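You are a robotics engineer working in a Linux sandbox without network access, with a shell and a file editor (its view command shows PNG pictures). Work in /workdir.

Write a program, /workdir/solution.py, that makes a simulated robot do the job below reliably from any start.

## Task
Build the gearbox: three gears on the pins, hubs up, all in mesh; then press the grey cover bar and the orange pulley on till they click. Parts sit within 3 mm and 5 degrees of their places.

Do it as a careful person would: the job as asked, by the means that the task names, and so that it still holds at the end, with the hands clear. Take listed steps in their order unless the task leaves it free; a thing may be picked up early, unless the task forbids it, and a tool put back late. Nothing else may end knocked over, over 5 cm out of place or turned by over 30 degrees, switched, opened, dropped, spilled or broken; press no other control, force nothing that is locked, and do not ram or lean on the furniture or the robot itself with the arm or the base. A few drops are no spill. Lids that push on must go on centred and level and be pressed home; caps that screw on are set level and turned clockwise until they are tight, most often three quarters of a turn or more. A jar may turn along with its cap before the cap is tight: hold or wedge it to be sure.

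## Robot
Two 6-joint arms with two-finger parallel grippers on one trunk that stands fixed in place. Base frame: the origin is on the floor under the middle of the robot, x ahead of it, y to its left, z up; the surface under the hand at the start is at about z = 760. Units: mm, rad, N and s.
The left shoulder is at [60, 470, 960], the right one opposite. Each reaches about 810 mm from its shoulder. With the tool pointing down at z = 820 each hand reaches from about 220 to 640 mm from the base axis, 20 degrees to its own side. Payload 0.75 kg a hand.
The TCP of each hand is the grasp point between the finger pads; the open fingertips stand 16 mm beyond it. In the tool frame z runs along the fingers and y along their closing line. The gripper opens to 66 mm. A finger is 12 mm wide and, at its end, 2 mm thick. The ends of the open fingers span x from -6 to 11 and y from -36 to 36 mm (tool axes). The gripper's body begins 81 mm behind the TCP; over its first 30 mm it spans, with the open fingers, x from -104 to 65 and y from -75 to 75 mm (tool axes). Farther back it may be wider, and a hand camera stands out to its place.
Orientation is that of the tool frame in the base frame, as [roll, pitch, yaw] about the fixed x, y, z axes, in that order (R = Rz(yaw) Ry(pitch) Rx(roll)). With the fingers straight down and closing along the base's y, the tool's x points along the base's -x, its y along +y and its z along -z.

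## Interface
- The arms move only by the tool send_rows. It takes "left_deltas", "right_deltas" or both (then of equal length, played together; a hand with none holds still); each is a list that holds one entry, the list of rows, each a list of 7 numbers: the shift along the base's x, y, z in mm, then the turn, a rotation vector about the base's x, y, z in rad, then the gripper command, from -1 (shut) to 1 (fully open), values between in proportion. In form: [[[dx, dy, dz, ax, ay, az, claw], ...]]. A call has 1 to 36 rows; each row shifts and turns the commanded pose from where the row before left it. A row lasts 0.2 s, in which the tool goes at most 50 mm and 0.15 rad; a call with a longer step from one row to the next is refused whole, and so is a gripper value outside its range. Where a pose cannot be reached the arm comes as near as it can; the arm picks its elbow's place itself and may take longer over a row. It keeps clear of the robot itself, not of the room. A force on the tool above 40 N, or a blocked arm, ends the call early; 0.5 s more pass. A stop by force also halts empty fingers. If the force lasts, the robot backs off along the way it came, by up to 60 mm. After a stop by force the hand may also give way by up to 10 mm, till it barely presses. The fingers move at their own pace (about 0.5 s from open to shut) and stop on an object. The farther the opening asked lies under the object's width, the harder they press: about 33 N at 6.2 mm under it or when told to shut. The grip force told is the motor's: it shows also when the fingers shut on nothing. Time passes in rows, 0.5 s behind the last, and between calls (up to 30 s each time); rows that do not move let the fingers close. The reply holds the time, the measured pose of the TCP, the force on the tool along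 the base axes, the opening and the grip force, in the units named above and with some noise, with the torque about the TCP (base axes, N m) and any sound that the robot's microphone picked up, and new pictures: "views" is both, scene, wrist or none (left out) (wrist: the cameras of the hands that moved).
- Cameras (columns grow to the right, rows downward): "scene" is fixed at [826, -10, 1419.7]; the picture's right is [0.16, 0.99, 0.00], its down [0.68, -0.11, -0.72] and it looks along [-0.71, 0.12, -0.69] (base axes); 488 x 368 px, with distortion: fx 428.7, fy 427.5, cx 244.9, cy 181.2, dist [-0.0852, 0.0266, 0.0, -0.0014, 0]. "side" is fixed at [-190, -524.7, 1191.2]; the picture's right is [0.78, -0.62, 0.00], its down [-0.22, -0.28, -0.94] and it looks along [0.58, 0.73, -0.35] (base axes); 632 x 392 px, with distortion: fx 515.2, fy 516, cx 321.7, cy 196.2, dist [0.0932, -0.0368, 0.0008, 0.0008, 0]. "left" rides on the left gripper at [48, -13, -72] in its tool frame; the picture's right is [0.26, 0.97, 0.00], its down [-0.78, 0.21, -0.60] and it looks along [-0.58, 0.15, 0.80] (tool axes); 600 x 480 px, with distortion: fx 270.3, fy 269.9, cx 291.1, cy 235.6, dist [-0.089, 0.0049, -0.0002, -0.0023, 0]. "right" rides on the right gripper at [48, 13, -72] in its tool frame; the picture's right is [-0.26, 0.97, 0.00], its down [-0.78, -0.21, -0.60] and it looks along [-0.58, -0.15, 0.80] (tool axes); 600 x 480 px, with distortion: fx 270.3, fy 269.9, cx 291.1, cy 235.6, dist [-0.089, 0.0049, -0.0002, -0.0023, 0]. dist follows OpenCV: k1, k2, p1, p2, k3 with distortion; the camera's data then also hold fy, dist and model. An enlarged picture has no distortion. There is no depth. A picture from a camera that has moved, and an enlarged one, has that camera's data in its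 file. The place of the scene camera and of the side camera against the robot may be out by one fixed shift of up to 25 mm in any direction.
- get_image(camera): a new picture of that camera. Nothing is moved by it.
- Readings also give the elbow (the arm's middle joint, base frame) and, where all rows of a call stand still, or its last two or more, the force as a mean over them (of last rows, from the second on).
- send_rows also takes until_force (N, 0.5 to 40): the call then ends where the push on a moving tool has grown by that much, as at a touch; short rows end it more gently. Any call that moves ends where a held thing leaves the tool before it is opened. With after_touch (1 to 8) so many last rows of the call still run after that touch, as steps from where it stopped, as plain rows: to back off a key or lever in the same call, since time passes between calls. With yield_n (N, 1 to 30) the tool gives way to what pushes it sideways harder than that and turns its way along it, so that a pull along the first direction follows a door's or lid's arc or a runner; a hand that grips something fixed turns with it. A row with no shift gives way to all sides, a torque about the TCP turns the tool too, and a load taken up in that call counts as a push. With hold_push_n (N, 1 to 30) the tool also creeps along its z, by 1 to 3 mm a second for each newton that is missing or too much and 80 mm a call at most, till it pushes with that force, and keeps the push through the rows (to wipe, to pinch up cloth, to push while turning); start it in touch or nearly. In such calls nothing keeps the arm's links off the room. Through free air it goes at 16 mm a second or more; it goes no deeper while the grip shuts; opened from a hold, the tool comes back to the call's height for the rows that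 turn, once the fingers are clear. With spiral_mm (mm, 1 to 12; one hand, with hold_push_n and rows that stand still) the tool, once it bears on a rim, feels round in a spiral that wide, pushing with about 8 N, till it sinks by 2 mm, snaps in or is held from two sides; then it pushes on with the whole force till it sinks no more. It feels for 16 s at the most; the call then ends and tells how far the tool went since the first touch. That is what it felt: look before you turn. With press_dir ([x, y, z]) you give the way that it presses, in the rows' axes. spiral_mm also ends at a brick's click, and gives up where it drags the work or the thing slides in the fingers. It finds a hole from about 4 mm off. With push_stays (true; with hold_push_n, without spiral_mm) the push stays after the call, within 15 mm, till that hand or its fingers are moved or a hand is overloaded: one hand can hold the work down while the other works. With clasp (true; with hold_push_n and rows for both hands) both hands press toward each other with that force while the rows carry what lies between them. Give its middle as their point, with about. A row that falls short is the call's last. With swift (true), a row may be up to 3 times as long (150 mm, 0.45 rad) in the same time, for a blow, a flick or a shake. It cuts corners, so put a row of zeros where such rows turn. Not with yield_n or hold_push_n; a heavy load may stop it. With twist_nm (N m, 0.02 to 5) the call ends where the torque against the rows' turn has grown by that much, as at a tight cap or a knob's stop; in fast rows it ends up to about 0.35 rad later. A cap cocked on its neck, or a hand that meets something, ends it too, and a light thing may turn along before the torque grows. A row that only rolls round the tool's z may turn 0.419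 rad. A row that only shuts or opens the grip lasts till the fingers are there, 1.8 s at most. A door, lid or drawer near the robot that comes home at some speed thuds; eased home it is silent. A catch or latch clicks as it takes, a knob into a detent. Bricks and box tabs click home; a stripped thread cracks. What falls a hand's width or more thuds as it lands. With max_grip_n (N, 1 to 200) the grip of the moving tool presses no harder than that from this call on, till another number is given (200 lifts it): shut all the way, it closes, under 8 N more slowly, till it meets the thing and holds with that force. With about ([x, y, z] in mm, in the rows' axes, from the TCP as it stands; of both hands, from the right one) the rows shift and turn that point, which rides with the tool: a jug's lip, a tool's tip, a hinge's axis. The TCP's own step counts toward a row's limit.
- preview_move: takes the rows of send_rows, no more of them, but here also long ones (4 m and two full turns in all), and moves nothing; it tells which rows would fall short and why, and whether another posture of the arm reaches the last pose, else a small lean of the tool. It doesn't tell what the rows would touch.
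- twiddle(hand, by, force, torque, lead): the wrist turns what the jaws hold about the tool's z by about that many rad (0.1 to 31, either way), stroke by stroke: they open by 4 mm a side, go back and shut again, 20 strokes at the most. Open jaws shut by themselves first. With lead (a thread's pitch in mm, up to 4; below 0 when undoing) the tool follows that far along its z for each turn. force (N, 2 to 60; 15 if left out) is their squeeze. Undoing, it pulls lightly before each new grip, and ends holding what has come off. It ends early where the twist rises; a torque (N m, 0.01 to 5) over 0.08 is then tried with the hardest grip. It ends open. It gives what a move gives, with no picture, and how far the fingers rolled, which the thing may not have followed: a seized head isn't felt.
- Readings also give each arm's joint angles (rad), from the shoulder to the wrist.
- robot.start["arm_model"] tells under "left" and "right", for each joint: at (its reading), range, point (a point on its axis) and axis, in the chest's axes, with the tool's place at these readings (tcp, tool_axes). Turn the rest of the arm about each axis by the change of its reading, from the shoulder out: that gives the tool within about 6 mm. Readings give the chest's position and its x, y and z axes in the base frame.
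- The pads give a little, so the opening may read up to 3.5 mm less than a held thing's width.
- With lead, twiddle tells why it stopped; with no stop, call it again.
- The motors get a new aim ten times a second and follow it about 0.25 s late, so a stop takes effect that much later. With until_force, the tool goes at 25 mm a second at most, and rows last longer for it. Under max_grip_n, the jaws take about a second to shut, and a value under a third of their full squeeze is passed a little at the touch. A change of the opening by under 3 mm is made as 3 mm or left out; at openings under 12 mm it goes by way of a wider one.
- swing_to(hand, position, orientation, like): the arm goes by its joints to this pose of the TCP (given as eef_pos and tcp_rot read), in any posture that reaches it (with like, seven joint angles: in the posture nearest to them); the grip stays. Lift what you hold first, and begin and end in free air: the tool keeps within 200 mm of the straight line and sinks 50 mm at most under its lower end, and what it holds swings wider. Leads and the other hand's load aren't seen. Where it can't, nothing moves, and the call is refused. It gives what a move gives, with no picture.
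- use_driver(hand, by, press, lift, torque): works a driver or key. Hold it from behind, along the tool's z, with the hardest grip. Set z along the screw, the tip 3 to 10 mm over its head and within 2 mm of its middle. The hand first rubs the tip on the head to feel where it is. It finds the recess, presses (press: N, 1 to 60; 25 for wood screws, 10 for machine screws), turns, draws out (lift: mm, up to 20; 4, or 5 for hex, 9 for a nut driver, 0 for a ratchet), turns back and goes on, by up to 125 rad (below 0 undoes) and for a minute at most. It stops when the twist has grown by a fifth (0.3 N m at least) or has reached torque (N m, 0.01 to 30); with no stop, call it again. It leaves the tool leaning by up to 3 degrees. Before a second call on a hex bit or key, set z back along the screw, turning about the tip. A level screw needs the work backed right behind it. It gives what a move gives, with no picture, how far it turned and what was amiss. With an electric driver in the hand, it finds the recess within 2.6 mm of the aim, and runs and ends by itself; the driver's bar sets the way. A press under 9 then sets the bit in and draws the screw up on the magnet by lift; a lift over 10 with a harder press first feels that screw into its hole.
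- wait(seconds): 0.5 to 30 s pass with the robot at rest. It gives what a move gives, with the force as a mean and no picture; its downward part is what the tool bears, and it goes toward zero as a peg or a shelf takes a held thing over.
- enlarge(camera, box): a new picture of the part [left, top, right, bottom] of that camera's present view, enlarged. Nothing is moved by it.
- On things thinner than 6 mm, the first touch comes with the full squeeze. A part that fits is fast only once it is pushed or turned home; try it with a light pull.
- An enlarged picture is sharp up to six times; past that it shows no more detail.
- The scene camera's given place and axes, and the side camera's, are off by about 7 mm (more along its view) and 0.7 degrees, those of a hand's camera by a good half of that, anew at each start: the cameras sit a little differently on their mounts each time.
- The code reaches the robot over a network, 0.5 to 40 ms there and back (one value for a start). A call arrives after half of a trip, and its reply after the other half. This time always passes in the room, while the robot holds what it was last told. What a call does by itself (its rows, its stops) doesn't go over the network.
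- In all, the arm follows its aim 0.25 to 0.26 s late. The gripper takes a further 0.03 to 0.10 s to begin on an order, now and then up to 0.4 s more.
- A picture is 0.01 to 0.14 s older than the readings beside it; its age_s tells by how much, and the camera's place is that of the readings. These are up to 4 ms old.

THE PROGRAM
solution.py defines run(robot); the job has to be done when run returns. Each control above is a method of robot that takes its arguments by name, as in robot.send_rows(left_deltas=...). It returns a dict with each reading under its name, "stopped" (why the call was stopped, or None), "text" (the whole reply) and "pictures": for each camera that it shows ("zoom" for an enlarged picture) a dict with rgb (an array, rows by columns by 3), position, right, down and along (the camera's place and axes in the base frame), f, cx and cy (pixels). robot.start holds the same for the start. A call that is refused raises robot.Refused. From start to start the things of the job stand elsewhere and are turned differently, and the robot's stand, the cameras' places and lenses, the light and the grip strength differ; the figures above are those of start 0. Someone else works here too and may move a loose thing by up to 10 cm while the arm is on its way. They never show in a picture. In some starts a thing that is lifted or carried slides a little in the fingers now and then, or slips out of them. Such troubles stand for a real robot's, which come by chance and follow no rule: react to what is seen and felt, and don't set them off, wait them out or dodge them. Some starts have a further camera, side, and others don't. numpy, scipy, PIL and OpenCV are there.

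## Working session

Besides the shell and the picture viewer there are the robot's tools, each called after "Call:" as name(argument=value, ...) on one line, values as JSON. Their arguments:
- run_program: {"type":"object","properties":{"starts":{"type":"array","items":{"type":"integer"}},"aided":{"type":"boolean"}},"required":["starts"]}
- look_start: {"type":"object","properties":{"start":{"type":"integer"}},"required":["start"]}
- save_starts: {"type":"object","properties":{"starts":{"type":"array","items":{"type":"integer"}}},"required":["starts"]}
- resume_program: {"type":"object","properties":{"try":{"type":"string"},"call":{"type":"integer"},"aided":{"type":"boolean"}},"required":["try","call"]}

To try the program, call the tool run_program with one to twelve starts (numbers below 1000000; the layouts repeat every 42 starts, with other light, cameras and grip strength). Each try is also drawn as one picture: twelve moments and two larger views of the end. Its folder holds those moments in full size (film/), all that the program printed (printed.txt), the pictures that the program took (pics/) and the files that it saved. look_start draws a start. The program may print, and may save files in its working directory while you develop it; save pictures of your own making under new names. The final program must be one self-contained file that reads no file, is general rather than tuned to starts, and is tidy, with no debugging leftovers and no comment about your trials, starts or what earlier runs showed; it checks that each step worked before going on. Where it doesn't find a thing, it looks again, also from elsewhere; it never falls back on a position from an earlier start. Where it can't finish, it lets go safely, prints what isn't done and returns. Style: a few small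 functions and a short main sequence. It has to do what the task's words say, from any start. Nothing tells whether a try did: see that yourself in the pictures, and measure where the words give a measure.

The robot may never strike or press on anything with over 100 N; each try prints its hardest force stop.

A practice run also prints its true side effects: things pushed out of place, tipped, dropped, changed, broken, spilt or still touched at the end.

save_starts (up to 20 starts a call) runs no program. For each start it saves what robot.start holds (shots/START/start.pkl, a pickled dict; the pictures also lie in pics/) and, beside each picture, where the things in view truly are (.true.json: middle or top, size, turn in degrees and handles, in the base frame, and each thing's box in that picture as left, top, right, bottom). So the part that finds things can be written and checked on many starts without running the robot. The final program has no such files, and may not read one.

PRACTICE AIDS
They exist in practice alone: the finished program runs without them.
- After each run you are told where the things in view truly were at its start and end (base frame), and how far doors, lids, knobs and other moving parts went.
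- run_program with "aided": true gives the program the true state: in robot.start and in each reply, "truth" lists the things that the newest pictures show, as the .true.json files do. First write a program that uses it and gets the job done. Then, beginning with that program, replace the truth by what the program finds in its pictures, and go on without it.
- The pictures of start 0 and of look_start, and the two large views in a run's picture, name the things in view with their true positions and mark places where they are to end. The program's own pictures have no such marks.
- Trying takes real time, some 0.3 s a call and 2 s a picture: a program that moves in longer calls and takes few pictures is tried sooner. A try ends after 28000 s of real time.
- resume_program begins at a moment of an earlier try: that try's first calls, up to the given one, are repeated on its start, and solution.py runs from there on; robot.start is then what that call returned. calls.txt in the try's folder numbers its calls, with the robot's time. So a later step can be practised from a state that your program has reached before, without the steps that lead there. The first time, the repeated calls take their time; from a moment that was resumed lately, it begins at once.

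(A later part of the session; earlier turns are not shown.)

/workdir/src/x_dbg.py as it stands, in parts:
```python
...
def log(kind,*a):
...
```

Call:
run_program(starts=[34,35,36,37,38,39,27,28,30], aided=true)

```text
start 34: the program ran to its end; ended at 541 s after 307 calls; force stops 0; side effects: none; picture: runs/056_start34/film.png
truly, at the start (base frame, mm): gearbox base middle [385.0, -51.0, 794.0], turned -91.0 degrees; white gear middle [302.0, -256.0, 768.0], turned -133.0 degrees; red gear middle [363.0, 94.0, 768.0], turned 100.0 degrees; blue gear middle [329.0, 197.0, 776.0], turned -163.0 degrees; cover bar middle [300.0, -74.0, 764.0], turned -84.0 degrees; pulley middle [283.0, 48.0, 766.0], turned 81.0 degrees; soldering iron middle [561.0, -155.0, 799.0], turned -90.0 degrees; test button middle [526.0, 138.0, 780.0], slid to -0.0 (shut 0.0, open 2.0); tester contact spring middle [521.0, 182.0, 785.0], slid to -0.0 (shut 0.0, open 2.0); green practice board middle [495.0, -35.0, 774.0], turned -90.0 degrees; soldering iron rest middle [560.0, -140.0, 783.0], turned -90.0 degrees; steel board holder middle [495.0, -35.0, 767.0], turned -90.0 degrees; yellow battery tester middle [545.0, 155.0, 774.0], turned -94.0 degrees; white battery charger middle [620.0, 15.0, 777.0], turned -88.0 degrees; yellow bell button middle [552.0, 323.0, 779.0], slid to -0.0 (shut 0.0, open 2.0); soldering iron lead middle [673.0, -284.0, 766.0]
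truly, at the end (base frame, mm): gearbox base middle [385.0, -51.0, 794.0], turned -91.0 degrees; white gear middle [385.0, -23.0, 800.0], turned -121.0 degrees; red gear middle [385.0, -51.0, 807.0], turned 80.0 degrees; blue gear middle [384.0, -84.0, 822.0], turned -126.0 degrees; cover bar middle [385.0, -51.0, 821.0], turned -91.0 degrees; pulley middle [384.0, -84.0, 832.0], turned 35.0 degrees; empty white reel middle [435.0, -595.0, 772.0], turned -70.0 degrees; kitchen scale tare button middle [524.0, -525.0, 779.0], slid to -0.0 (shut 0.0, open 2.0); tester contact spring middle [521.0, 182.0, 785.0], slid to -0.0 (shut 0.0, open 2.0); soldering iron middle [561.0, -155.0, 799.0], turned -90.0 degrees; top desk drawer middle [385.0, -519.0, 618.0], slid to 0.0 (shut 0.0, open 360.0); kitchen scale middle [610.0, -470.0, 769.0], turned -90.0 degrees; test button middle [526.0, 138.0, 780.0], slid to -0.0 (shut 0.0, open 2.0); experiment board middle [600.0, 360.0, 780.0], turned -87.0 degrees; yellow battery tester middle [545.0, 155.0, 774.0], turned -94.0 degrees; mug middle [530.0, -670.0, 807.0], turned -120.0 degrees
truly, parts that move: test button slides from 0 (shut) to 2 (open) mm: -0 at the start, -0 to -0 on the way, -0 at the end; tester contact spring slides from 0 (shut) to 2 (open) mm: -0 at the start, -0 to -0 on the way, -0 at the end; yellow bell button slides from 0 (shut) to 2 (open) mm: -0 at the start, -0 to -0 on the way, -0 at the end; spray head slides from 0 (shut) to 5 (open) mm: -0 at the start, -0 to -0 on the way, -0 at the end; servo dial turns from 0 (shut) to 180 (open) degrees: 0 at the start, 0 to 0 on the way, 0 at the end; motor switch slides from 0 (shut) to 12 (open) mm: 0 at the start, 0 to 0 on the way, 0 at the end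; kitchen scale tare button slides from 0 (shut) to 2 (open) mm: -0 at the start, -0 to -0 on the way, -0 at the end; board power switch slides from 0 (shut) to 12 (open) mm: 0 at the start, 0 to 0 on the way, 0 at the end
c81 #36 the red gear is not where it was
c245 #122 heard: snap
c303 #146 heard: snap

start 35: the program ran to its end; ended at 518 s after 289 calls; force stops 0; side effects: none; picture: runs/056_start35/film.png
truly, at the start (base frame, mm): gearbox base middle [350.0, -58.0, 794.0], turned -84.0 degrees; white gear middle [305.0, -258.0, 768.0], turned 151.0 degrees; red gear middle [337.0, 98.0, 768.0], turned -165.0 degrees; blue gear middle [454.0, 99.0, 776.0], turned -91.0 degrees; cover bar middle [251.0, -7.0, 764.0], turned -93.0 degrees; pulley middle [436.0, -168.0, 766.0], turned 30.0 degrees; soldering iron middle [561.0, -156.0, 799.0], turned -90.0 degrees; green practice board middle [495.0, -35.0, 774.0], turned -90.0 degrees; steel board holder middle [495.0, -35.0, 767.0], turned -90.0 degrees; soldering iron rest middle [560.0, -140.0, 783.0], turned -90.0 degrees; tester contact spring middle [521.0, 182.0, 785.0], slid to -0.0 (shut 0.0, open 2.0); test button middle [526.0, 138.0, 780.0], slid to -0.0 (shut 0.0, open 2.0); second bay contact spring middle [577.0, -4.0, 791.0], slid to -0.0 (shut 0.0, open 2.0); yellow battery tester middle [545.0, 155.0, 774.0], turned -94.0 degrees; first bay contact spring middle [576.0, 30.0, 791.0], slid to -0.0 (shut 0.0, open 2.0); white battery charger middle [620.0, 15.0, 777.0], turned -88.0 degrees
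truly, at the end (base frame, mm): gearbox base middle [350.0, -58.0, 794.0], turned -84.0 degrees; white gear middle [347.0, -30.0, 800.0], turned 168.0 degrees; red gear middle [350.0, -58.0, 807.0], turned 154.0 degrees; blue gear middle [354.0, -92.0, 822.0], turned -135.0 degrees; cover bar middle [350.0, -58.0, 821.0], turned -84.0 degrees; pulley middle [354.0, -92.0, 832.0], turned -43.0 degrees; servo dial middle [553.0, 369.0, 790.0], turned to 0.0 degrees (shut 0.0, open 180.0); motor switch middle [543.0, 419.0, 782.0], slid to 0.0 (shut 0.0, open 12.0); board power switch middle [541.0, 457.0, 782.0], slid to 0.0 (shut 0.0, open 12.0); yellow bell button middle [552.0, 323.0, 779.0], slid to -0.0 (shut 0.0, open 2.0); empty white reel middle [435.0, -595.0, 772.0], turned -70.0 degrees; kitchen scale tare button middle [524.0, -525.0, 779.0], slid to -0.0 (shut 0.0, open 2.0); tester contact spring middle [521.0, 182.0, 785.0], slid to -0.0 (shut 0.0, open 2.0); soldering iron middle [561.0, -156.0, 799.0], turned -90.0 degrees; experiment board middle [600.0, 360.0, 780.0], turned -87.0 degrees; test button middle [526.0, 138.0, 780.0], slid to -0.0 (shut 0.0, open 2.0)
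truly, parts that move: tester contact spring slides from 0 (shut) to 2 (open) mm: -0 at the start, -0 to -0 on the way, -0 at the end; test button slides from 0 (shut) to 2 (open) mm: -0 at the start, -0 to -0 on the way, -0 at the end; second bay contact spring slides from 0 (shut) to 2 (open) mm: -0 at the start, -0 to -0 on the way, -0 at the end; first bay contact spring slides from 0 (shut) to 2 (open) mm: -0 at the start, -0 to -0 on the way, -0 at the end; board power switch slides from 0 (shut) to 12 (open) mm: 0 at the start, 0 to 0 on the way, 0 at the end; yellow bell button slides from 0 (shut) to 2 (open) mm: -0 at the start, -0 to -0 on the way, -0 at the end; servo dial turns from 0 (shut) to 180 (open) degrees: 0 at the start, 0 to 0 on the way, 0 at the end; motor switch slides from 0 (shut) to 12 (open) mm: 0 at the start, 0 to 0 on the way, 0 at the end
c227 #114 heard: snap
c285 #138 heard: snap

start 36: the program ran to its end; ended at 552 s after 310 calls; force stops 0; side effects: none; picture: runs/056_start36/film.png
truly, at the start (base frame, mm): gearbox base middle [338.0, -110.0, 794.0], turned 99.0 degrees; white gear middle [267.0, -299.0, 768.0], turned 153.0 degrees; red gear middle [383.0, 70.0, 768.0], turned 66.0 degrees; blue gear middle [325.0, 198.0, 776.0], turned 72.0 degrees; cover bar middle [252.0, 44.0, 764.0], turned -89.0 degrees; pulley middle [243.0, -136.0, 766.0], turned 178.0 degrees; soldering iron middle [561.0, -156.0, 799.0], turned -90.0 degrees; test button middle [526.0, 138.0, 780.0], slid to -0.0 (shut 0.0, open 2.0); green practice board middle [495.0, -35.0, 774.0], turned -90.0 degrees; steel board holder middle [495.0, -35.0, 767.0], turned -90.0 degrees; yellow battery tester middle [545.0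, 155.0, 774.0], turned -94.0 degrees; first bay contact spring middle [576.0, 30.0, 791.0], slid to -0.0 (shut 0.0, open 2.0); soldering iron rest middle [560.0, -140.0, 783.0], turned -90.0 degrees; second bay contact spring middle [577.0, -4.0, 791.0], slid to -0.0 (shut 0.0, open 2.0); white battery charger middle [620.0, 15.0, 777.0], turned -88.0 degrees; soldering iron lead middle [673.0, -284.0, 766.0]
truly, at the end (base frame, mm): gearbox base middle [336.0, -99.0, 794.0], turned 101.0 degrees; white gear middle [341.0, -127.0, 800.0], turned 134.0 degrees; red gear middle [336.0, -99.0, 807.0], turned 35.0 degrees; blue gear middle [329.0, -66.0, 822.0], turned 31.0 degrees; cover bar middle [336.0, -99.0, 821.0], turned 101.0 degrees; pulley middle [329.0, -66.0, 832.0], turned -131.0 degrees; servo dial middle [553.0, 369.0, 790.0], turned to 0.0 degrees (shut 0.0, open 180.0); motor switch middle [543.0, 419.0, 782.0], slid to 0.0 (shut 0.0, open 12.0); board power switch middle [541.0, 457.0, 782.0], slid to 0.0 (shut 0.0, open 12.0); yellow bell button middle [552.0, 323.0, 779.0], slid to -0.0 (shut 0.0, open 2.0); empty white reel middle [435.0, -595.0, 772.0], turned -70.0 degrees; kitchen scale tare button middle [524.0, -525.0, 779.0], slid to -0.0 (shut 0.0, open 2.0); soldering iron middle [561.0, -156.0, 799.0], turned -90.0 degrees; experiment board middle [600.0, 360.0, 780.0], turned -87.0 degrees; test button middle [526.0, 138.0, 780.0], slid to -0.0 (shut 0.0, open 2.0); yellow battery tester middle [545.0, 155.0, 774.0], turned -94.0 degrees
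truly, parts that move: test button slides from 0 (shut) to 2 (open) mm: -0 at the start, -0 to -0 on the way, -0 at the end; first bay contact spring slides from 0 (shut) to 2 (open) mm: -0 at the start, -0 to -0 on the way, -0 at the end; second bay contact spring slides from 0 (shut) to 2 (open) mm: -0 at the start, -0 to -0 on the way, -0 at the end; servo dial turns from 0 (shut) to 180 (open) degrees: 0 at the start, 0 to 0 on the way, 0 at the end; motor switch slides from 0 (shut) to 12 (open) mm: 0 at the start, 0 to 0 on the way, 0 at the end; yellow bell button slides from 0 (shut) to 2 (open) mm: -0 at the start, -0 to -0 on the way, -0 at the end; kitchen scale tare button slides from 0 (shut) to 2 (open) mm: -0 at the start, -0 to -0 on the way, -0 at the end; board power switch slides from 0 (shut) to 12 (open) mm: 0 at the start, 0 to 0 on the way, 0 at the end
c134 #64 the blue gear is not where it was
c251 #123 heard: snap
c306 #146 heard: snap

start 37: the program ran to its end; ended at 643 s after 349 calls; force stops 0; side effects: none; picture: runs/056_start37/film.png
truly, at the start (base frame, mm): gearbox base middle [457.0, -99.0, 794.0], turned 89.0 degrees; white gear middle [548.0, -113.0, 768.0], turned 99.0 degrees; red gear middle [459.0, 212.0, 768.0], turned -125.0 degrees; blue gear middle [459.0, 89.0, 776.0], turned 58.0 degrees; cover bar middle [371.0, -47.0, 764.0], turned -94.0 degrees; pulley middle [438.0, -225.0, 766.0], turned 86.0 degrees; green practice board middle [595.0, -35.0, 774.0], turned -90.0 degrees; steel board holder middle [595.0, -35.0, 767.0], turned -90.0 degrees; tester contact spring middle [621.0, 182.0, 785.0], slid to -0.0 (shut 0.0, open 2.0); test button middle [626.0, 138.0, 780.0], slid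 to -0.0 (shut 0.0, open 2.0); soldering iron middle [661.0, -155.0, 799.0], turned -90.0 degrees; yellow battery tester middle [645.0, 155.0, 774.0], turned -94.0 degrees; soldering iron rest middle [660.0, -140.0, 783.0], turned -90.0 degrees
truly, at the end (base frame, mm): gearbox base middle [457.0, -99.0, 794.0], turned 89.0 degrees; white gear middle [456.0, -127.0, 800.0], turned 77.0 degrees; red gear middle [457.0, -98.0, 807.0], turned 157.0 degrees; blue gear middle [458.0, -65.0, 822.0], turned 28.0 degrees; cover bar middle [457.0, -99.0, 821.0], turned 89.0 degrees; pulley middle [458.0, -65.0, 832.0], turned 30.0 degrees; empty white reel middle [535.0, -595.0, 772.0], turned -70.0 degrees; motor switch middle [643.0, 419.0, 782.0], slid to 0.0 (shut 0.0, open 12.0)
truly, parts that move: tester contact spring slides from 0 (shut) to 2 (open) mm: -0 at the start, -0 to -0 on the way, -0 at the end; test button slides from 0 (shut) to 2 (open) mm: -0 at the start, -0 to -0 on the way, -0 at the end; servo dial turns from 0 (shut) to 180 (open) degrees: 0 at the start, 0 to 0 on the way, 0 at the end; motor switch slides from 0 (shut) to 12 (open) mm: 0 at the start, 0 to 0 on the way, 0 at the end; spray head slides from 0 (shut) to 5 (open) mm: -0 at the start, -0 to -0 on the way, -0 at the end; yellow bell button slides from 0 (shut) to 2 (open) mm: -0 at the start, -0 to -0 on the way, -0 at the end; yellow propeller turns from 0 (shut) to 360 (open) degrees: -0 at the start, -0 to -0 on the way, -0 at the end; top desk drawer slides from 0 (shut) to 360 (open) mm: 0 at the start, 0 to 0 on the way, 0 at the end
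c152 #69 the blue gear is not where it was
c285 #133 heard: snap
c344 #158 heard: snap

start 38: the program ran to its end; ended at 524 s after 294 calls; force stops 0; side effects: none; picture: runs/056_start38/film.png
truly, at the start (base frame, mm): gearbox base middle [334.0, -37.0, 794.0], turned -86.0 degrees; white gear middle [423.0, -4.0, 768.0], turned -177.0 degrees; red gear middle [414.0, 94.0, 768.0], turned -22.0 degrees; blue gear middle [375.0, 215.0, 776.0], turned -129.0 degrees; cover bar middle [243.0, 29.0, 764.0], turned -88.0 degrees; pulley middle [436.0, -153.0, 766.0], turned 110.0 degrees; green practice board middle [495.0, -35.0, 774.0], turned -90.0 degrees; steel board holder middle [495.0, -35.0, 767.0], turned -90.0 degrees; soldering iron middle [561.0, -156.0, 799.0], turned -90.0 degrees; soldering iron rest middle [560.0, -140.0, 783.0], turned -90.0 degrees; test button middle [526.0, 138.0, 780.0], slid to -0.0 (shut 0.0, open 2.0); second bay contact spring middle [577.0, -4.0, 791.0], slid to -0.0 (shut 0.0, open 2.0); first bay contact spring middle [576.0, 30.0, 791.0], slid to -0.0 (shut 0.0, open 2.0); yellow battery tester middle [545.0, 155.0, 774.0], turned -94.0 degrees; white battery charger middle [620.0, 15.0, 777.0], turned -88.0 degrees; yellow bell button middle [552.0, 323.0, 779.0], slid to -0.0 (shut 0.0, open 2.0)
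truly, at the end (base frame, mm): gearbox base middle [334.0, -37.0, 794.0], turned -86.0 degrees; white gear middle [332.0, -9.0, 800.0], turned -154.0 degrees; red gear middle [334.0, -38.0, 807.0], turned -41.0 degrees; blue gear middle [337.0, -71.0, 822.0], turned 149.0 degrees; cover bar middle [334.0, -37.0, 821.0], turned -86.0 degrees; pulley middle [337.0, -71.0, 832.0], turned 126.0 degrees; servo dial middle [553.0, 369.0, 790.0], turned to 0.0 degrees (shut 0.0, open 180.0); motor switch middle [543.0, 419.0, 782.0], slid to 0.0 (shut 0.0, open 12.0); empty white reel middle [435.0, -595.0, 772.0], turned -70.0 degrees; board power switch middle [541.0, 457.0, 782.0], slid to 0.0 (shut 0.0, open 12.0); yellow bell button middle [552.0, 323.0, 779.0], slid to -0.0 (shut 0.0, open 2.0); kitchen scale tare button middle [524.0, -525.0, 779.0], slid to -0.0 (shut 0.0, open 2.0); soldering iron middle [561.0, -156.0, 799.0], turned -90.0 degrees; test button middle [526.0, 138.0, 780.0], slid to -0.0 (shut 0.0, open 2.0); experiment board middle [600.0, 360.0, 780.0], turned -87.0 degrees; yellow battery tester middle [545.0, 155.0, 774.0], turned -94.0 degrees
truly, parts that move: test button slides from 0 (shut) to 2 (open) mm: -0 at the start, -0 to -0 on the way, -0 at the end; second bay contact spring slides from 0 (shut) to 2 (open) mm: -0 at the start, -0 to -0 on the way, -0 at the end; first bay contact spring slides from 0 (shut) to 2 (open) mm: -0 at the start, -0 to -0 on the way, -0 at the end; yellow bell button slides from 0 (shut) to 2 (open) mm: -0 at the start, -0 to -0 on the way, -0 at the end; servo dial turns from 0 (shut) to 180 (open) degrees: 0 at the start, 0 to 0 on the way, 0 at the end; motor switch slides from 0 (shut) to 12 (open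) mm: 0 at the start, 0 to 0 on the way, 0 at the end; board power switch slides from 0 (shut) to 12 (open) mm: 0 at the start, 0 to 0 on the way, 0 at the end; yellow propeller turns from 0 (shut) to 360 (open) degrees: -0 at the start, -0 to -0 on the way, -0 at the end
c79 #35 the red gear is not where it was
c235 #117 heard: snap
c290 #140 heard: snap

start 39: the program ran to its end; ended at 515 s after 292 calls; force stops 0; side effects: none; picture: runs/056_start39/film.png
truly, at the start (base frame, mm): gearbox base middle [370.0, -67.0, 794.0], turned -65.0 degrees; white gear middle [290.0, -211.0, 768.0], turned 121.0 degrees; red gear middle [369.0, 81.0, 768.0], turned 174.0 degrees; blue gear middle [458.0, 84.0, 776.0], turned -6.0 degrees; cover bar middle [379.0, 197.0, 764.0], turned -4.0 degrees; pulley middle [365.0, -281.0, 766.0], turned 63.0 degrees; soldering iron middle [561.0, -156.0, 799.0], turned -90.0 degrees; green practice board middle [495.0, -35.0, 774.0], turned -90.0 degrees; steel board holder middle [495.0, -35.0, 767.0], turned -90.0 degrees; soldering iron rest middle [560.0, -140.0, 783.0], turned -90.0 degrees; second bay contact spring middle [577.0, -4.0, 791.0], slid to -0.0 (shut 0.0, open 2.0); first bay contact spring middle [576.0, 30.0, 791.0], slid to -0.0 (shut 0.0, open 2.0); tester contact spring middle [521.0, 182.0, 785.0], slid to -0.0 (shut 0.0, open 2.0); test button middle [526.0, 138.0, 780.0], slid to -0.0 (shut 0.0, open 2.0); white battery charger middle [620.0, 15.0, 777.0], turned -88.0 degrees; yellow battery tester middle [545.0, 155.0, 774.0], turned -94.0 degrees
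truly, at the end (base frame, mm): gearbox base middle [370.0, -67.0, 794.0], turned -65.0 degrees; white gear middle [358.0, -42.0, 800.0], turned 158.0 degrees; red gear middle [370.0, -68.0, 807.0], turned 128.0 degrees; blue gear middle [384.0, -98.0, 822.0], turned -24.0 degrees; cover bar middle [370.0, -67.0, 821.0], turned -65.0 degrees; pulley middle [384.0, -98.0, 832.0], turned 83.0 degrees; servo dial middle [553.0, 369.0, 790.0], turned to 0.0 degrees (shut 0.0, open 180.0); motor switch middle [543.0, 419.0, 782.0], slid to 0.0 (shut 0.0, open 12.0); board power switch middle [541.0, 457.0, 782.0], slid to 0.0 (shut 0.0, open 12.0); yellow bell button middle [552.0, 323.0, 779.0], slid to -0.0 (shut 0.0, open 2.0); empty white reel middle [435.0, -595.0, 772.0], turned -70.0 degrees; kitchen scale tare button middle [524.0, -525.0, 779.0], slid to -0.0 (shut 0.0, open 2.0); tester contact spring middle [521.0, 182.0, 785.0], slid to -0.0 (shut 0.0, open 2.0); soldering iron middle [561.0, -156.0, 799.0], turned -90.0 degrees; experiment board middle [600.0, 360.0, 780.0], turned -87.0 degrees; test button middle [526.0, 138.0, 780.0], slid to -0.0 (shut 0.0, open 2.0)
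truly, parts that move: second bay contact spring slides from 0 (shut) to 2 (open) mm: -0 at the start, -0 to -0 on the way, -0 at the end; first bay contact spring slides from 0 (shut) to 2 (open) mm: -0 at the start, -0 to -0 on the way, -0 at the end; tester contact spring slides from 0 (shut) to 2 (open) mm: -0 at the start, -0 to -0 on the way, -0 at the end; test button slides from 0 (shut) to 2 (open) mm: -0 at the start, -0 to -0 on the way, -0 at the end; servo dial turns from 0 (shut) to 180 (open) degrees: 0 at the start, 0 to 0 on the way, 0 at the end; motor switch slides from 0 (shut) to 12 (open) mm: 0 at the start, 0 to 0 on the way, 0 at the end; board power switch slides from 0 (shut) to 12 (open) mm: 0 at the start, 0 to 0 on the way, 0 at the end; yellow bell button slides from 0 (shut) to 2 (open) mm: -0 at the start, -0 to -0 on the way, -0 at the end
c233 #114 heard: snap
c288 #137 heard: snap

start 27: the program ran to its end; ended at 658 s after 350 calls; force stops 0; side effects: none; picture: runs/056_start27/film.png
truly, at the start (base frame, mm): gearbox base middle [425.0, 179.0, 794.0], turned 95.0 degrees; white gear middle [364.0, -59.0, 768.0], turned -15.0 degrees; red gear middle [405.0, -139.0, 768.0], turned -13.0 degrees; blue gear middle [451.0, -22.0, 776.0], turned -149.0 degrees; cover bar middle [293.0, 50.0, 764.0], turned -80.0 degrees; pulley middle [505.0, -101.0, 766.0], turned -21.0 degrees; test button middle [576.0, 188.0, 780.0], slid to -0.0 (shut 0.0, open 2.0); yellow battery tester middle [595.0, 205.0, 774.0], turned -94.0 degrees; yellow bell button middle [602.0, 373.0, 779.0], slid to -0.0 (shut 0.0, open 2.0); green practice board middle [545.0, 15.0, 774.0], turned -90.0 degrees; steel board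 holder middle [545.0, 15.0, 767.0], turned -90.0 degrees; servo dial middle [603.0, 419.0, 790.0], turned to 0.0 degrees (shut 0.0, open 180.0); soldering iron middle [611.0, -106.0, 799.0], turned -90.0 degrees; motor switch middle [593.0, 469.0, 782.0], slid to 0.0 (shut 0.0, open 12.0); soldering iron rest middle [610.0, -90.0, 783.0], turned -90.0 degrees; yellow propeller middle [700.0, 320.0, 806.0], turned to -0.0 degrees (shut 0.0, open 360.0)
truly, at the end (base frame, mm): gearbox base middle [425.0, 179.0, 794.0], turned 95.0 degrees; white gear middle [427.0, 151.0, 800.0], turned -24.0 degrees; red gear middle [425.0, 180.0, 807.0], turned 21.0 degrees; blue gear middle [422.0, 213.0, 822.0], turned -129.0 degrees; cover bar middle [425.0, 179.0, 821.0], turned 95.0 degrees; pulley middle [422.0, 213.0, 832.0], turned 56.0 degrees; empty white reel middle [485.0, -545.0, 772.0], turned -70.0 degrees; kitchen scale tare button middle [574.0, -475.0, 779.0], slid to -0.0 (shut 0.0, open 2.0); servo dial middle [603.0, 419.0, 790.0], turned to 0.0 degrees (shut 0.0, open 180.0); yellow bell button middle [602.0, 373.0, 779.0], slid to -0.0 (shut 0.0, open 2.0); motor switch middle [593.0, 469.0, 782.0], slid to 0.0 (shut 0.0, open 12.0); board power switch middle [591.0, 507.0, 782.0], slid to 0.0 (shut 0.0, open 12.0); test button middle [576.0, 188.0, 780.0], slid to -0.0 (shut 0.0, open 2.0); top desk drawer middle [435.0, -469.0, 618.0], slid to 0.0 (shut 0.0, open 360.0); yellow battery tester middle [595.0, 205.0, 774.0], turned -94.0 degrees; mug middle [580.0, -620.0, 807.0], turned -120.0 degrees
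truly, parts that move: test button slides from 0 (shut) to 2 (open) mm: -0 at the start, -0 to -0 on the way, -0 at the end; yellow bell button slides from 0 (shut) to 2 (open) mm: -0 at the start, -0 to -0 on the way, -0 at the end; servo dial turns from 0 (shut) to 180 (open) degrees: 0 at the start, 0 to 0 on the way, 0 at the end; motor switch slides from 0 (shut) to 12 (open) mm: 0 at the start, 0 to 0 on the way, 0 at the end; yellow propeller turns from 0 (shut) to 360 (open) degrees: -0 at the start, -0 to -0 on the way, -0 at the end; board power switch slides from 0 (shut) to 12 (open) mm: 0 at the start, 0 to 0 on the way, 0 at the end; kitchen scale tare button slides from 0 (shut) to 2 (open) mm: -0 at the start, -0 to -0 on the way, -0 at the end; top desk drawer slides from 0 (shut) to 360 (open) mm: 0 at the start, 0 to 0 on the way, 0 at the end
c86 #38 the red gear is not where it was
c266 #127 heard: snap
c347 #157 heard: snap

start 28: the program ran to its end; ended at 722 s after 389 calls; force stops 0; side effects: none; picture: runs/056_start28/film.png
truly, at the start (base frame, mm): gearbox base middle [414.0, -152.0, 794.0], turned -13.0 degrees; white gear middle [459.0, 87.0, 768.0], turned -120.0 degrees; red gear middle [430.0, 208.0, 768.0], turned -4.0 degrees; blue gear middle [517.0, 11.0, 776.0], turned -173.0 degrees; cover bar middle [348.0, 186.0, 764.0], turned 94.0 degrees; pulley middle [444.0, 7.0, 766.0], turned 83.0 degrees; green practice board middle [595.0, 65.0, 774.0], turned -90.0 degrees; soldering iron middle [661.0, -56.0, 799.0], turned -90.0 degrees; steel board holder middle [595.0, 65.0, 767.0], turned -90.0 degrees; test button middle [626.0, 238.0, 780.0], slid to -0.0 (shut 0.0, open 2.0); soldering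 iron rest middle [660.0, -40.0, 783.0], turned -90.0 degrees; first bay contact spring middle [676.0, 130.0, 791.0], slid to -0.0 (shut 0.0, open 2.0); second bay contact spring middle [677.0, 96.0, 791.0], slid to -0.0 (shut 0.0, open 2.0)
truly, at the end (base frame, mm): gearbox base middle [415.0, -152.0, 794.0], turned -13.0 degrees; white gear middle [387.0, -146.0, 800.0], turned -148.0 degrees; red gear middle [415.0, -152.0, 807.0], turned -42.0 degrees; blue gear middle [448.0, -159.0, 822.0], turned 179.0 degrees; cover bar middle [415.0, -152.0, 821.0], turned -13.0 degrees; pulley middle [448.0, -159.0, 832.0], turned 69.0 degrees; empty white reel middle [535.0, -495.0, 772.0], turned -70.0 degrees; kitchen scale tare button middle [624.0, -425.0, 779.0], slid to -0.0 (shut 0.0, open 2.0); top desk drawer middle [485.0, -419.0, 618.0], slid to 0.0 (shut 0.0, open 360.0); test button middle [626.0, 238.0, 780.0], slid to -0.0 (shut 0.0, open 2.0)
truly, parts that move: test button slides from 0 (shut) to 2 (open) mm: -0 at the start, -0 to -0 on the way, -0 at the end; first bay contact spring slides from 0 (shut) to 2 (open) mm: -0 at the start, -0 to -0 on the way, -0 at the end; second bay contact spring slides from 0 (shut) to 2 (open) mm: -0 at the start, -0 to -0 on the way, -0 at the end; kitchen scale tare button slides from 0 (shut) to 2 (open) mm: -0 at the start, -0 to -0 on the way, -0 at the end; top desk drawer slides from 0 (shut) to 360 (open) mm: 0 at the start, 0 to 0 on the way, 0 at the end; yellow bell button slides from 0 (shut) to 2 (open) mm: -0 at the start, -0 to -0 on the way, -0 at the end; yellow propeller turns from 0 (shut) to 360 (open) degrees: -0 at the start, -0 to -0 on the way, -0 at the end
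c199 #90 the right hand does not settle
c331 #152 heard: snap
c385 #175 heard: snap

start 30: the program ran to its end; ended at 613 s after 340 calls; force stops 0; side effects: none; picture: runs/056_start30/film.png
truly, at the start (base frame, mm): gearbox base middle [476.0, 89.0, 794.0], turned 86.0 degrees; white gear middle [355.0, -138.0, 768.0], turned 117.0 degrees; red gear middle [516.0, -147.0, 768.0], turned 6.0 degrees; blue gear middle [390.0, 292.0, 776.0], turned -13.0 degrees; cover bar middle [357.0, 134.0, 764.0], turned 98.0 degrees; pulley middle [340.0, -52.0, 766.0], turned 158.0 degrees; green practice board middle [595.0, 65.0, 774.0], turned -90.0 degrees; steel board holder middle [595.0, 65.0, 767.0], turned -90.0 degrees; test button middle [626.0, 238.0, 780.0], slid to -0.0 (shut 0.0, open 2.0)
truly, at the end (base frame, mm): gearbox base middle [476.0, 89.0, 794.0], turned 86.0 degrees; white gear middle [474.0, 61.0, 800.0], turned 100.0 degrees; red gear middle [476.0, 90.0, 807.0], turned 4.0 degrees; blue gear middle [479.0, 123.0, 822.0], turned -24.0 degrees; cover bar middle [476.0, 89.0, 821.0], turned 86.0 degrees; pulley middle [479.0, 123.0, 832.0], turned -179.0 degrees; empty white reel middle [535.0, -495.0, 772.0], turned -70.0 degrees; kitchen scale tare button middle [624.0, -425.0, 779.0], slid to -0.0 (shut 0.0, open 2.0); top desk drawer middle [485.0, -419.0, 618.0], slid to 0.0 (shut 0.0, open 360.0); mug middle [630.0, -570.0, 807.0], turned -120.0 degrees; test button middle [626.0, 238.0, 780.0], slid to -0.0 (shut 0.0, open 2.0)
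truly, parts that move: test button slides from 0 (shut) to 2 (open) mm: -0 at the start, -0 to -0 on the way, -0 at the end; kitchen scale tare button slides from 0 (shut) to 2 (open) mm: -0 at the start, -0 to -0 on the way, -0 at the end; top desk drawer slides from 0 (shut) to 360 (open) mm: 0 at the start, 0 to 0 on the way, 0 at the end; yellow bell button slides from 0 (shut) to 2 (open) mm: -0 at the start, -0 to -0 on the way, -0 at the end; spray head slides from 0 (shut) to 5 (open) mm: -0 at the start, -0 to -0 on the way, -0 at the end; second bay contact spring slides from 0 (shut) to 2 (open) mm: -0 at the start, -0 to -0 on the way, -0 at the end; first bay contact spring slides from 0 (shut) to 2 (open) mm: -0 at the start, -0 to -0 on the way, -0 at the end; soldering switch slides from 0 (shut) to 12 (open) mm: 0 at the start, 0 to 0 on the way, 0 at the end
c276 #130 heard: snap
c336 #155 heard: snap
```

```bash
cd /workdir; cat > tr.sh <<'E'
#!/bin/sh
for d in runs/$1*; do echo $d $(grep -c . $d/calls.txt) $(grep -c "heard: snap" $d/log.txt); grep "trouble\|drag\|hold \|found\|said\|fallen" $d/log.txt | grep -v "first touch" | sed 's/ q .*//' | cut -c1-140; done
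E
chmod +x tr.sh; ./tr.sh 056
```

```text
runs/056_start27 350 2
c86 #38 trouble: the red gear is not where it was
runs/056_start28 389 2
c199 #90 trouble: the right hand does not settle
runs/056_start30 340 2
runs/056_start34 307 2
c81 #36 trouble: the red gear is not where it was
runs/056_start35 289 2
runs/056_start36 310 2
c134 #64 trouble: the blue gear is not where it was
runs/056_start37 349 2
c152 #69 trouble: the blue gear is not where it was
runs/056_start38 294 2
c79 #35 trouble: the red gear is not where it was
runs/056_start39 292 2
```

```bash
cd /workdir && grep "survey" runs/056_start36/log.txt | cut -c1-150; echo; sed -n '/^c1[3-9][0-9] /p' runs/056_start36/log.txt | cut -c1-135; echo; sed -n '/^c\(18\|19\|20\|21\)[0-9] /p' runs/056_start28/log.txt | cut -c1-135
```

```text
c30 #11 survey [ 336.72 -107.91  760.  ] [ 0.    0.   98.79] [ 263. -293.  767.] [382.  73. 758.] [322. 202. 759.] [247.  49. 764.] [ 241. -133.  761.
c82 #38 survey [ 336.21 -107.42  760.  ] [ 0.    0.   98.86] [381.  74. 758.] [322. 202. 759.] [248.  48. 762.] [ 241. -133.  762.] q 0.74 0.89 0.84 0
c128 #62 survey [ 336.02 -107.22  760.  ] [ 0.    0.   98.89] [322. 202. 759.] [247.  49. 764.] [ 241. -133.  762.] q 0.76 0.83 0.98 0.93
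c142 #69 survey [ 335.95 -107.14  760.  ] [ 0.   0.  98.9] [382. 203. 758.] [247.  49. 764.] [ 241. -133.  762.] q 0.79 0.00 0.81 0.98 0.94
c193 #94 survey [333.66 -96.26 760.  ] [  0.     0.   101.33] [247.  49. 764.] [ 241. -133.  761.] q 0.76 0.98 0.95
c257 #125 survey [333.06 -95.43 760.  ] [  0.     0.   101.33] [ 241. -132.  762.] q 0.85 0.94

c134 #64 trouble: the blue gear is not where it was q 0.81 0.00
c142 #69 survey [ 335.95 -107.14  760.  ] [ 0.   0.  98.9] [382. 203. 758.] [247.  49. 764.] [ 241. -133.  762.] q 0.79 0.00 0.81 0.98 
c142 #69 plan blue gear left 0.4 0.5 28 q 
c148 #71 settle 44.0 [-16.    0.8 -41.1] [-0.4  0.   3.6] q 0.86 0.83
c150 #72 settle 9.6 [ -3.4  -0.9 -10.3] [ 1.2 -0.8  2.3] q 0.88
c152 #73 settle 0 [ 0.9 -0.1  0.1] [1.6 0.  3.3] q 0.88
c161 #77 watch rel [-0.  -0.5 40.3] [-0.2 -1.3] yaw -147.6 F [ 1.2 -0.1  2.7] true [ 0.7  0.  39.5] 2 q 0.89 0.76 0.87 0.78
c164 #79 watch rel [-0.8  2.3 29.9] [ 0.  -1.1] yaw -147.4 F [ 1.  -1.3  2.1] true [-1.2  3.1 29.5] 1 q 0.91 0.83
c164 #79 settle 8 [-1.   2.4 -3.8] [ 1.  -1.3  2.1] q 
c167 #81 watch rel [ 0.3 -0.7 25.6] [ 0.2 -0.2] yaw -147.6 F [0.7 0.  2. ] true [ 0.7  0.  25.5] 1 q 0.87 0.79
c167 #81 settle 0 [-0.1 -0.7  0.5] [0.7 0.  2. ] q 
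c170 #83 watch rel [ 4.  -0.4 17.2] [0.7 0.1] yaw -148.4 F [1.6 0.2 5. ] true [ 3.8 -0.4 17.5] 1 q 0.88 0.77
c174 #85 watch rel [ 2.2 -0.3 17.3] [1.1 0. ] yaw -149.7 F [-0.5  1.7  5.7] true [ 1.7  0.2 17.5] 1 q 0.89 0.89
c178 #87 watch rel [-0.3 -0.2 13.3] [0.8 0. ] yaw -150.7 F [-0.1  0.3  1.4] true [-0.8 -0.2 13.5] 1 q 0.89 0.86
c181 #89 watch rel [-0.1 -0.3  0.4] [0.8 0.1] yaw -150.6 F [0.2 0.8 2.3] true [ 0.1 -0.6  0.5] 1 q 0.84 0.79
c188 #91 placed blue gear [0.16 0.18 0.46] [0.22 0.02 1.18] q 0.80 0.86
c193 #94 survey [333.66 -96.26 760.  ] [  0.     0.   101.33] [247.  49. 764.] [ 241. -133.  761.] q 0.76 0.98 0.95
c193 #94 plan cover bar right 0.1 0.4 40 q 
c199 #96 settle 20.0 [ -0.    1.5 -16.4] [-1.2 -0.7  2.8] q 0.93 0.87

c183 #83 survey [ 412.77 -147.44  760.  ] [  0.     0.   -12.76] [518.  17. 763.] [350. 191. 762.] [446.  13. 763.] q 0.85 0.93 0.97 0.
c183 #83 plan blue gear right 0.5 0.0 28 q 
c189 #85 settle 44.0 [-16.6   1.2 -34.4] [-1.6 -1.4  2.6] q 0.85 0.92
c191 #86 settle 9.6 [ -6.9   1.6 -11.3] [1.2 1.3 2.4] q 0.91
c193 #87 settle 0 [1.6 0.5 0.4] [-1.8 -0.6  3.8] q 0.91
c195 #88 settle 0 [-1.7  0.6  2.2] [-3.4 -2.2  5. ] q 0.89
c197 #89 settle 0 [-0.1  1.5  1.3] [-2.9 -0.6  2.4] q 0.89
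c199 #90 settle 0 [-4.2  0.4 -0.1] [0.  0.4 1.6] q 0.91
c199 #90 trouble: the right hand does not settle q 
c205 #94 survey [ 412.85 -147.44  760.  ] [  0.     0.   -12.75] [513.  12. 763.] [350. 191. 762.] [446.  13. 763.] q 0.83 0.93 0.97 0.
c205 #94 plan blue gear right 0.5 0.0 28 q 
c211 #96 settle 44.0 [-22.6   0.7 -37.7] [0.6 2.8 3.7] q 0.86 0.93
c213 #97 settle 9.6 [-3.2  1.5 -8.7] [-1.5 -1.1  2.5] q 0.92
c215 #98 settle 0 [-0.9  0.2 -0.3] [ 0.1 -0.1  2.2] q 0.93
```

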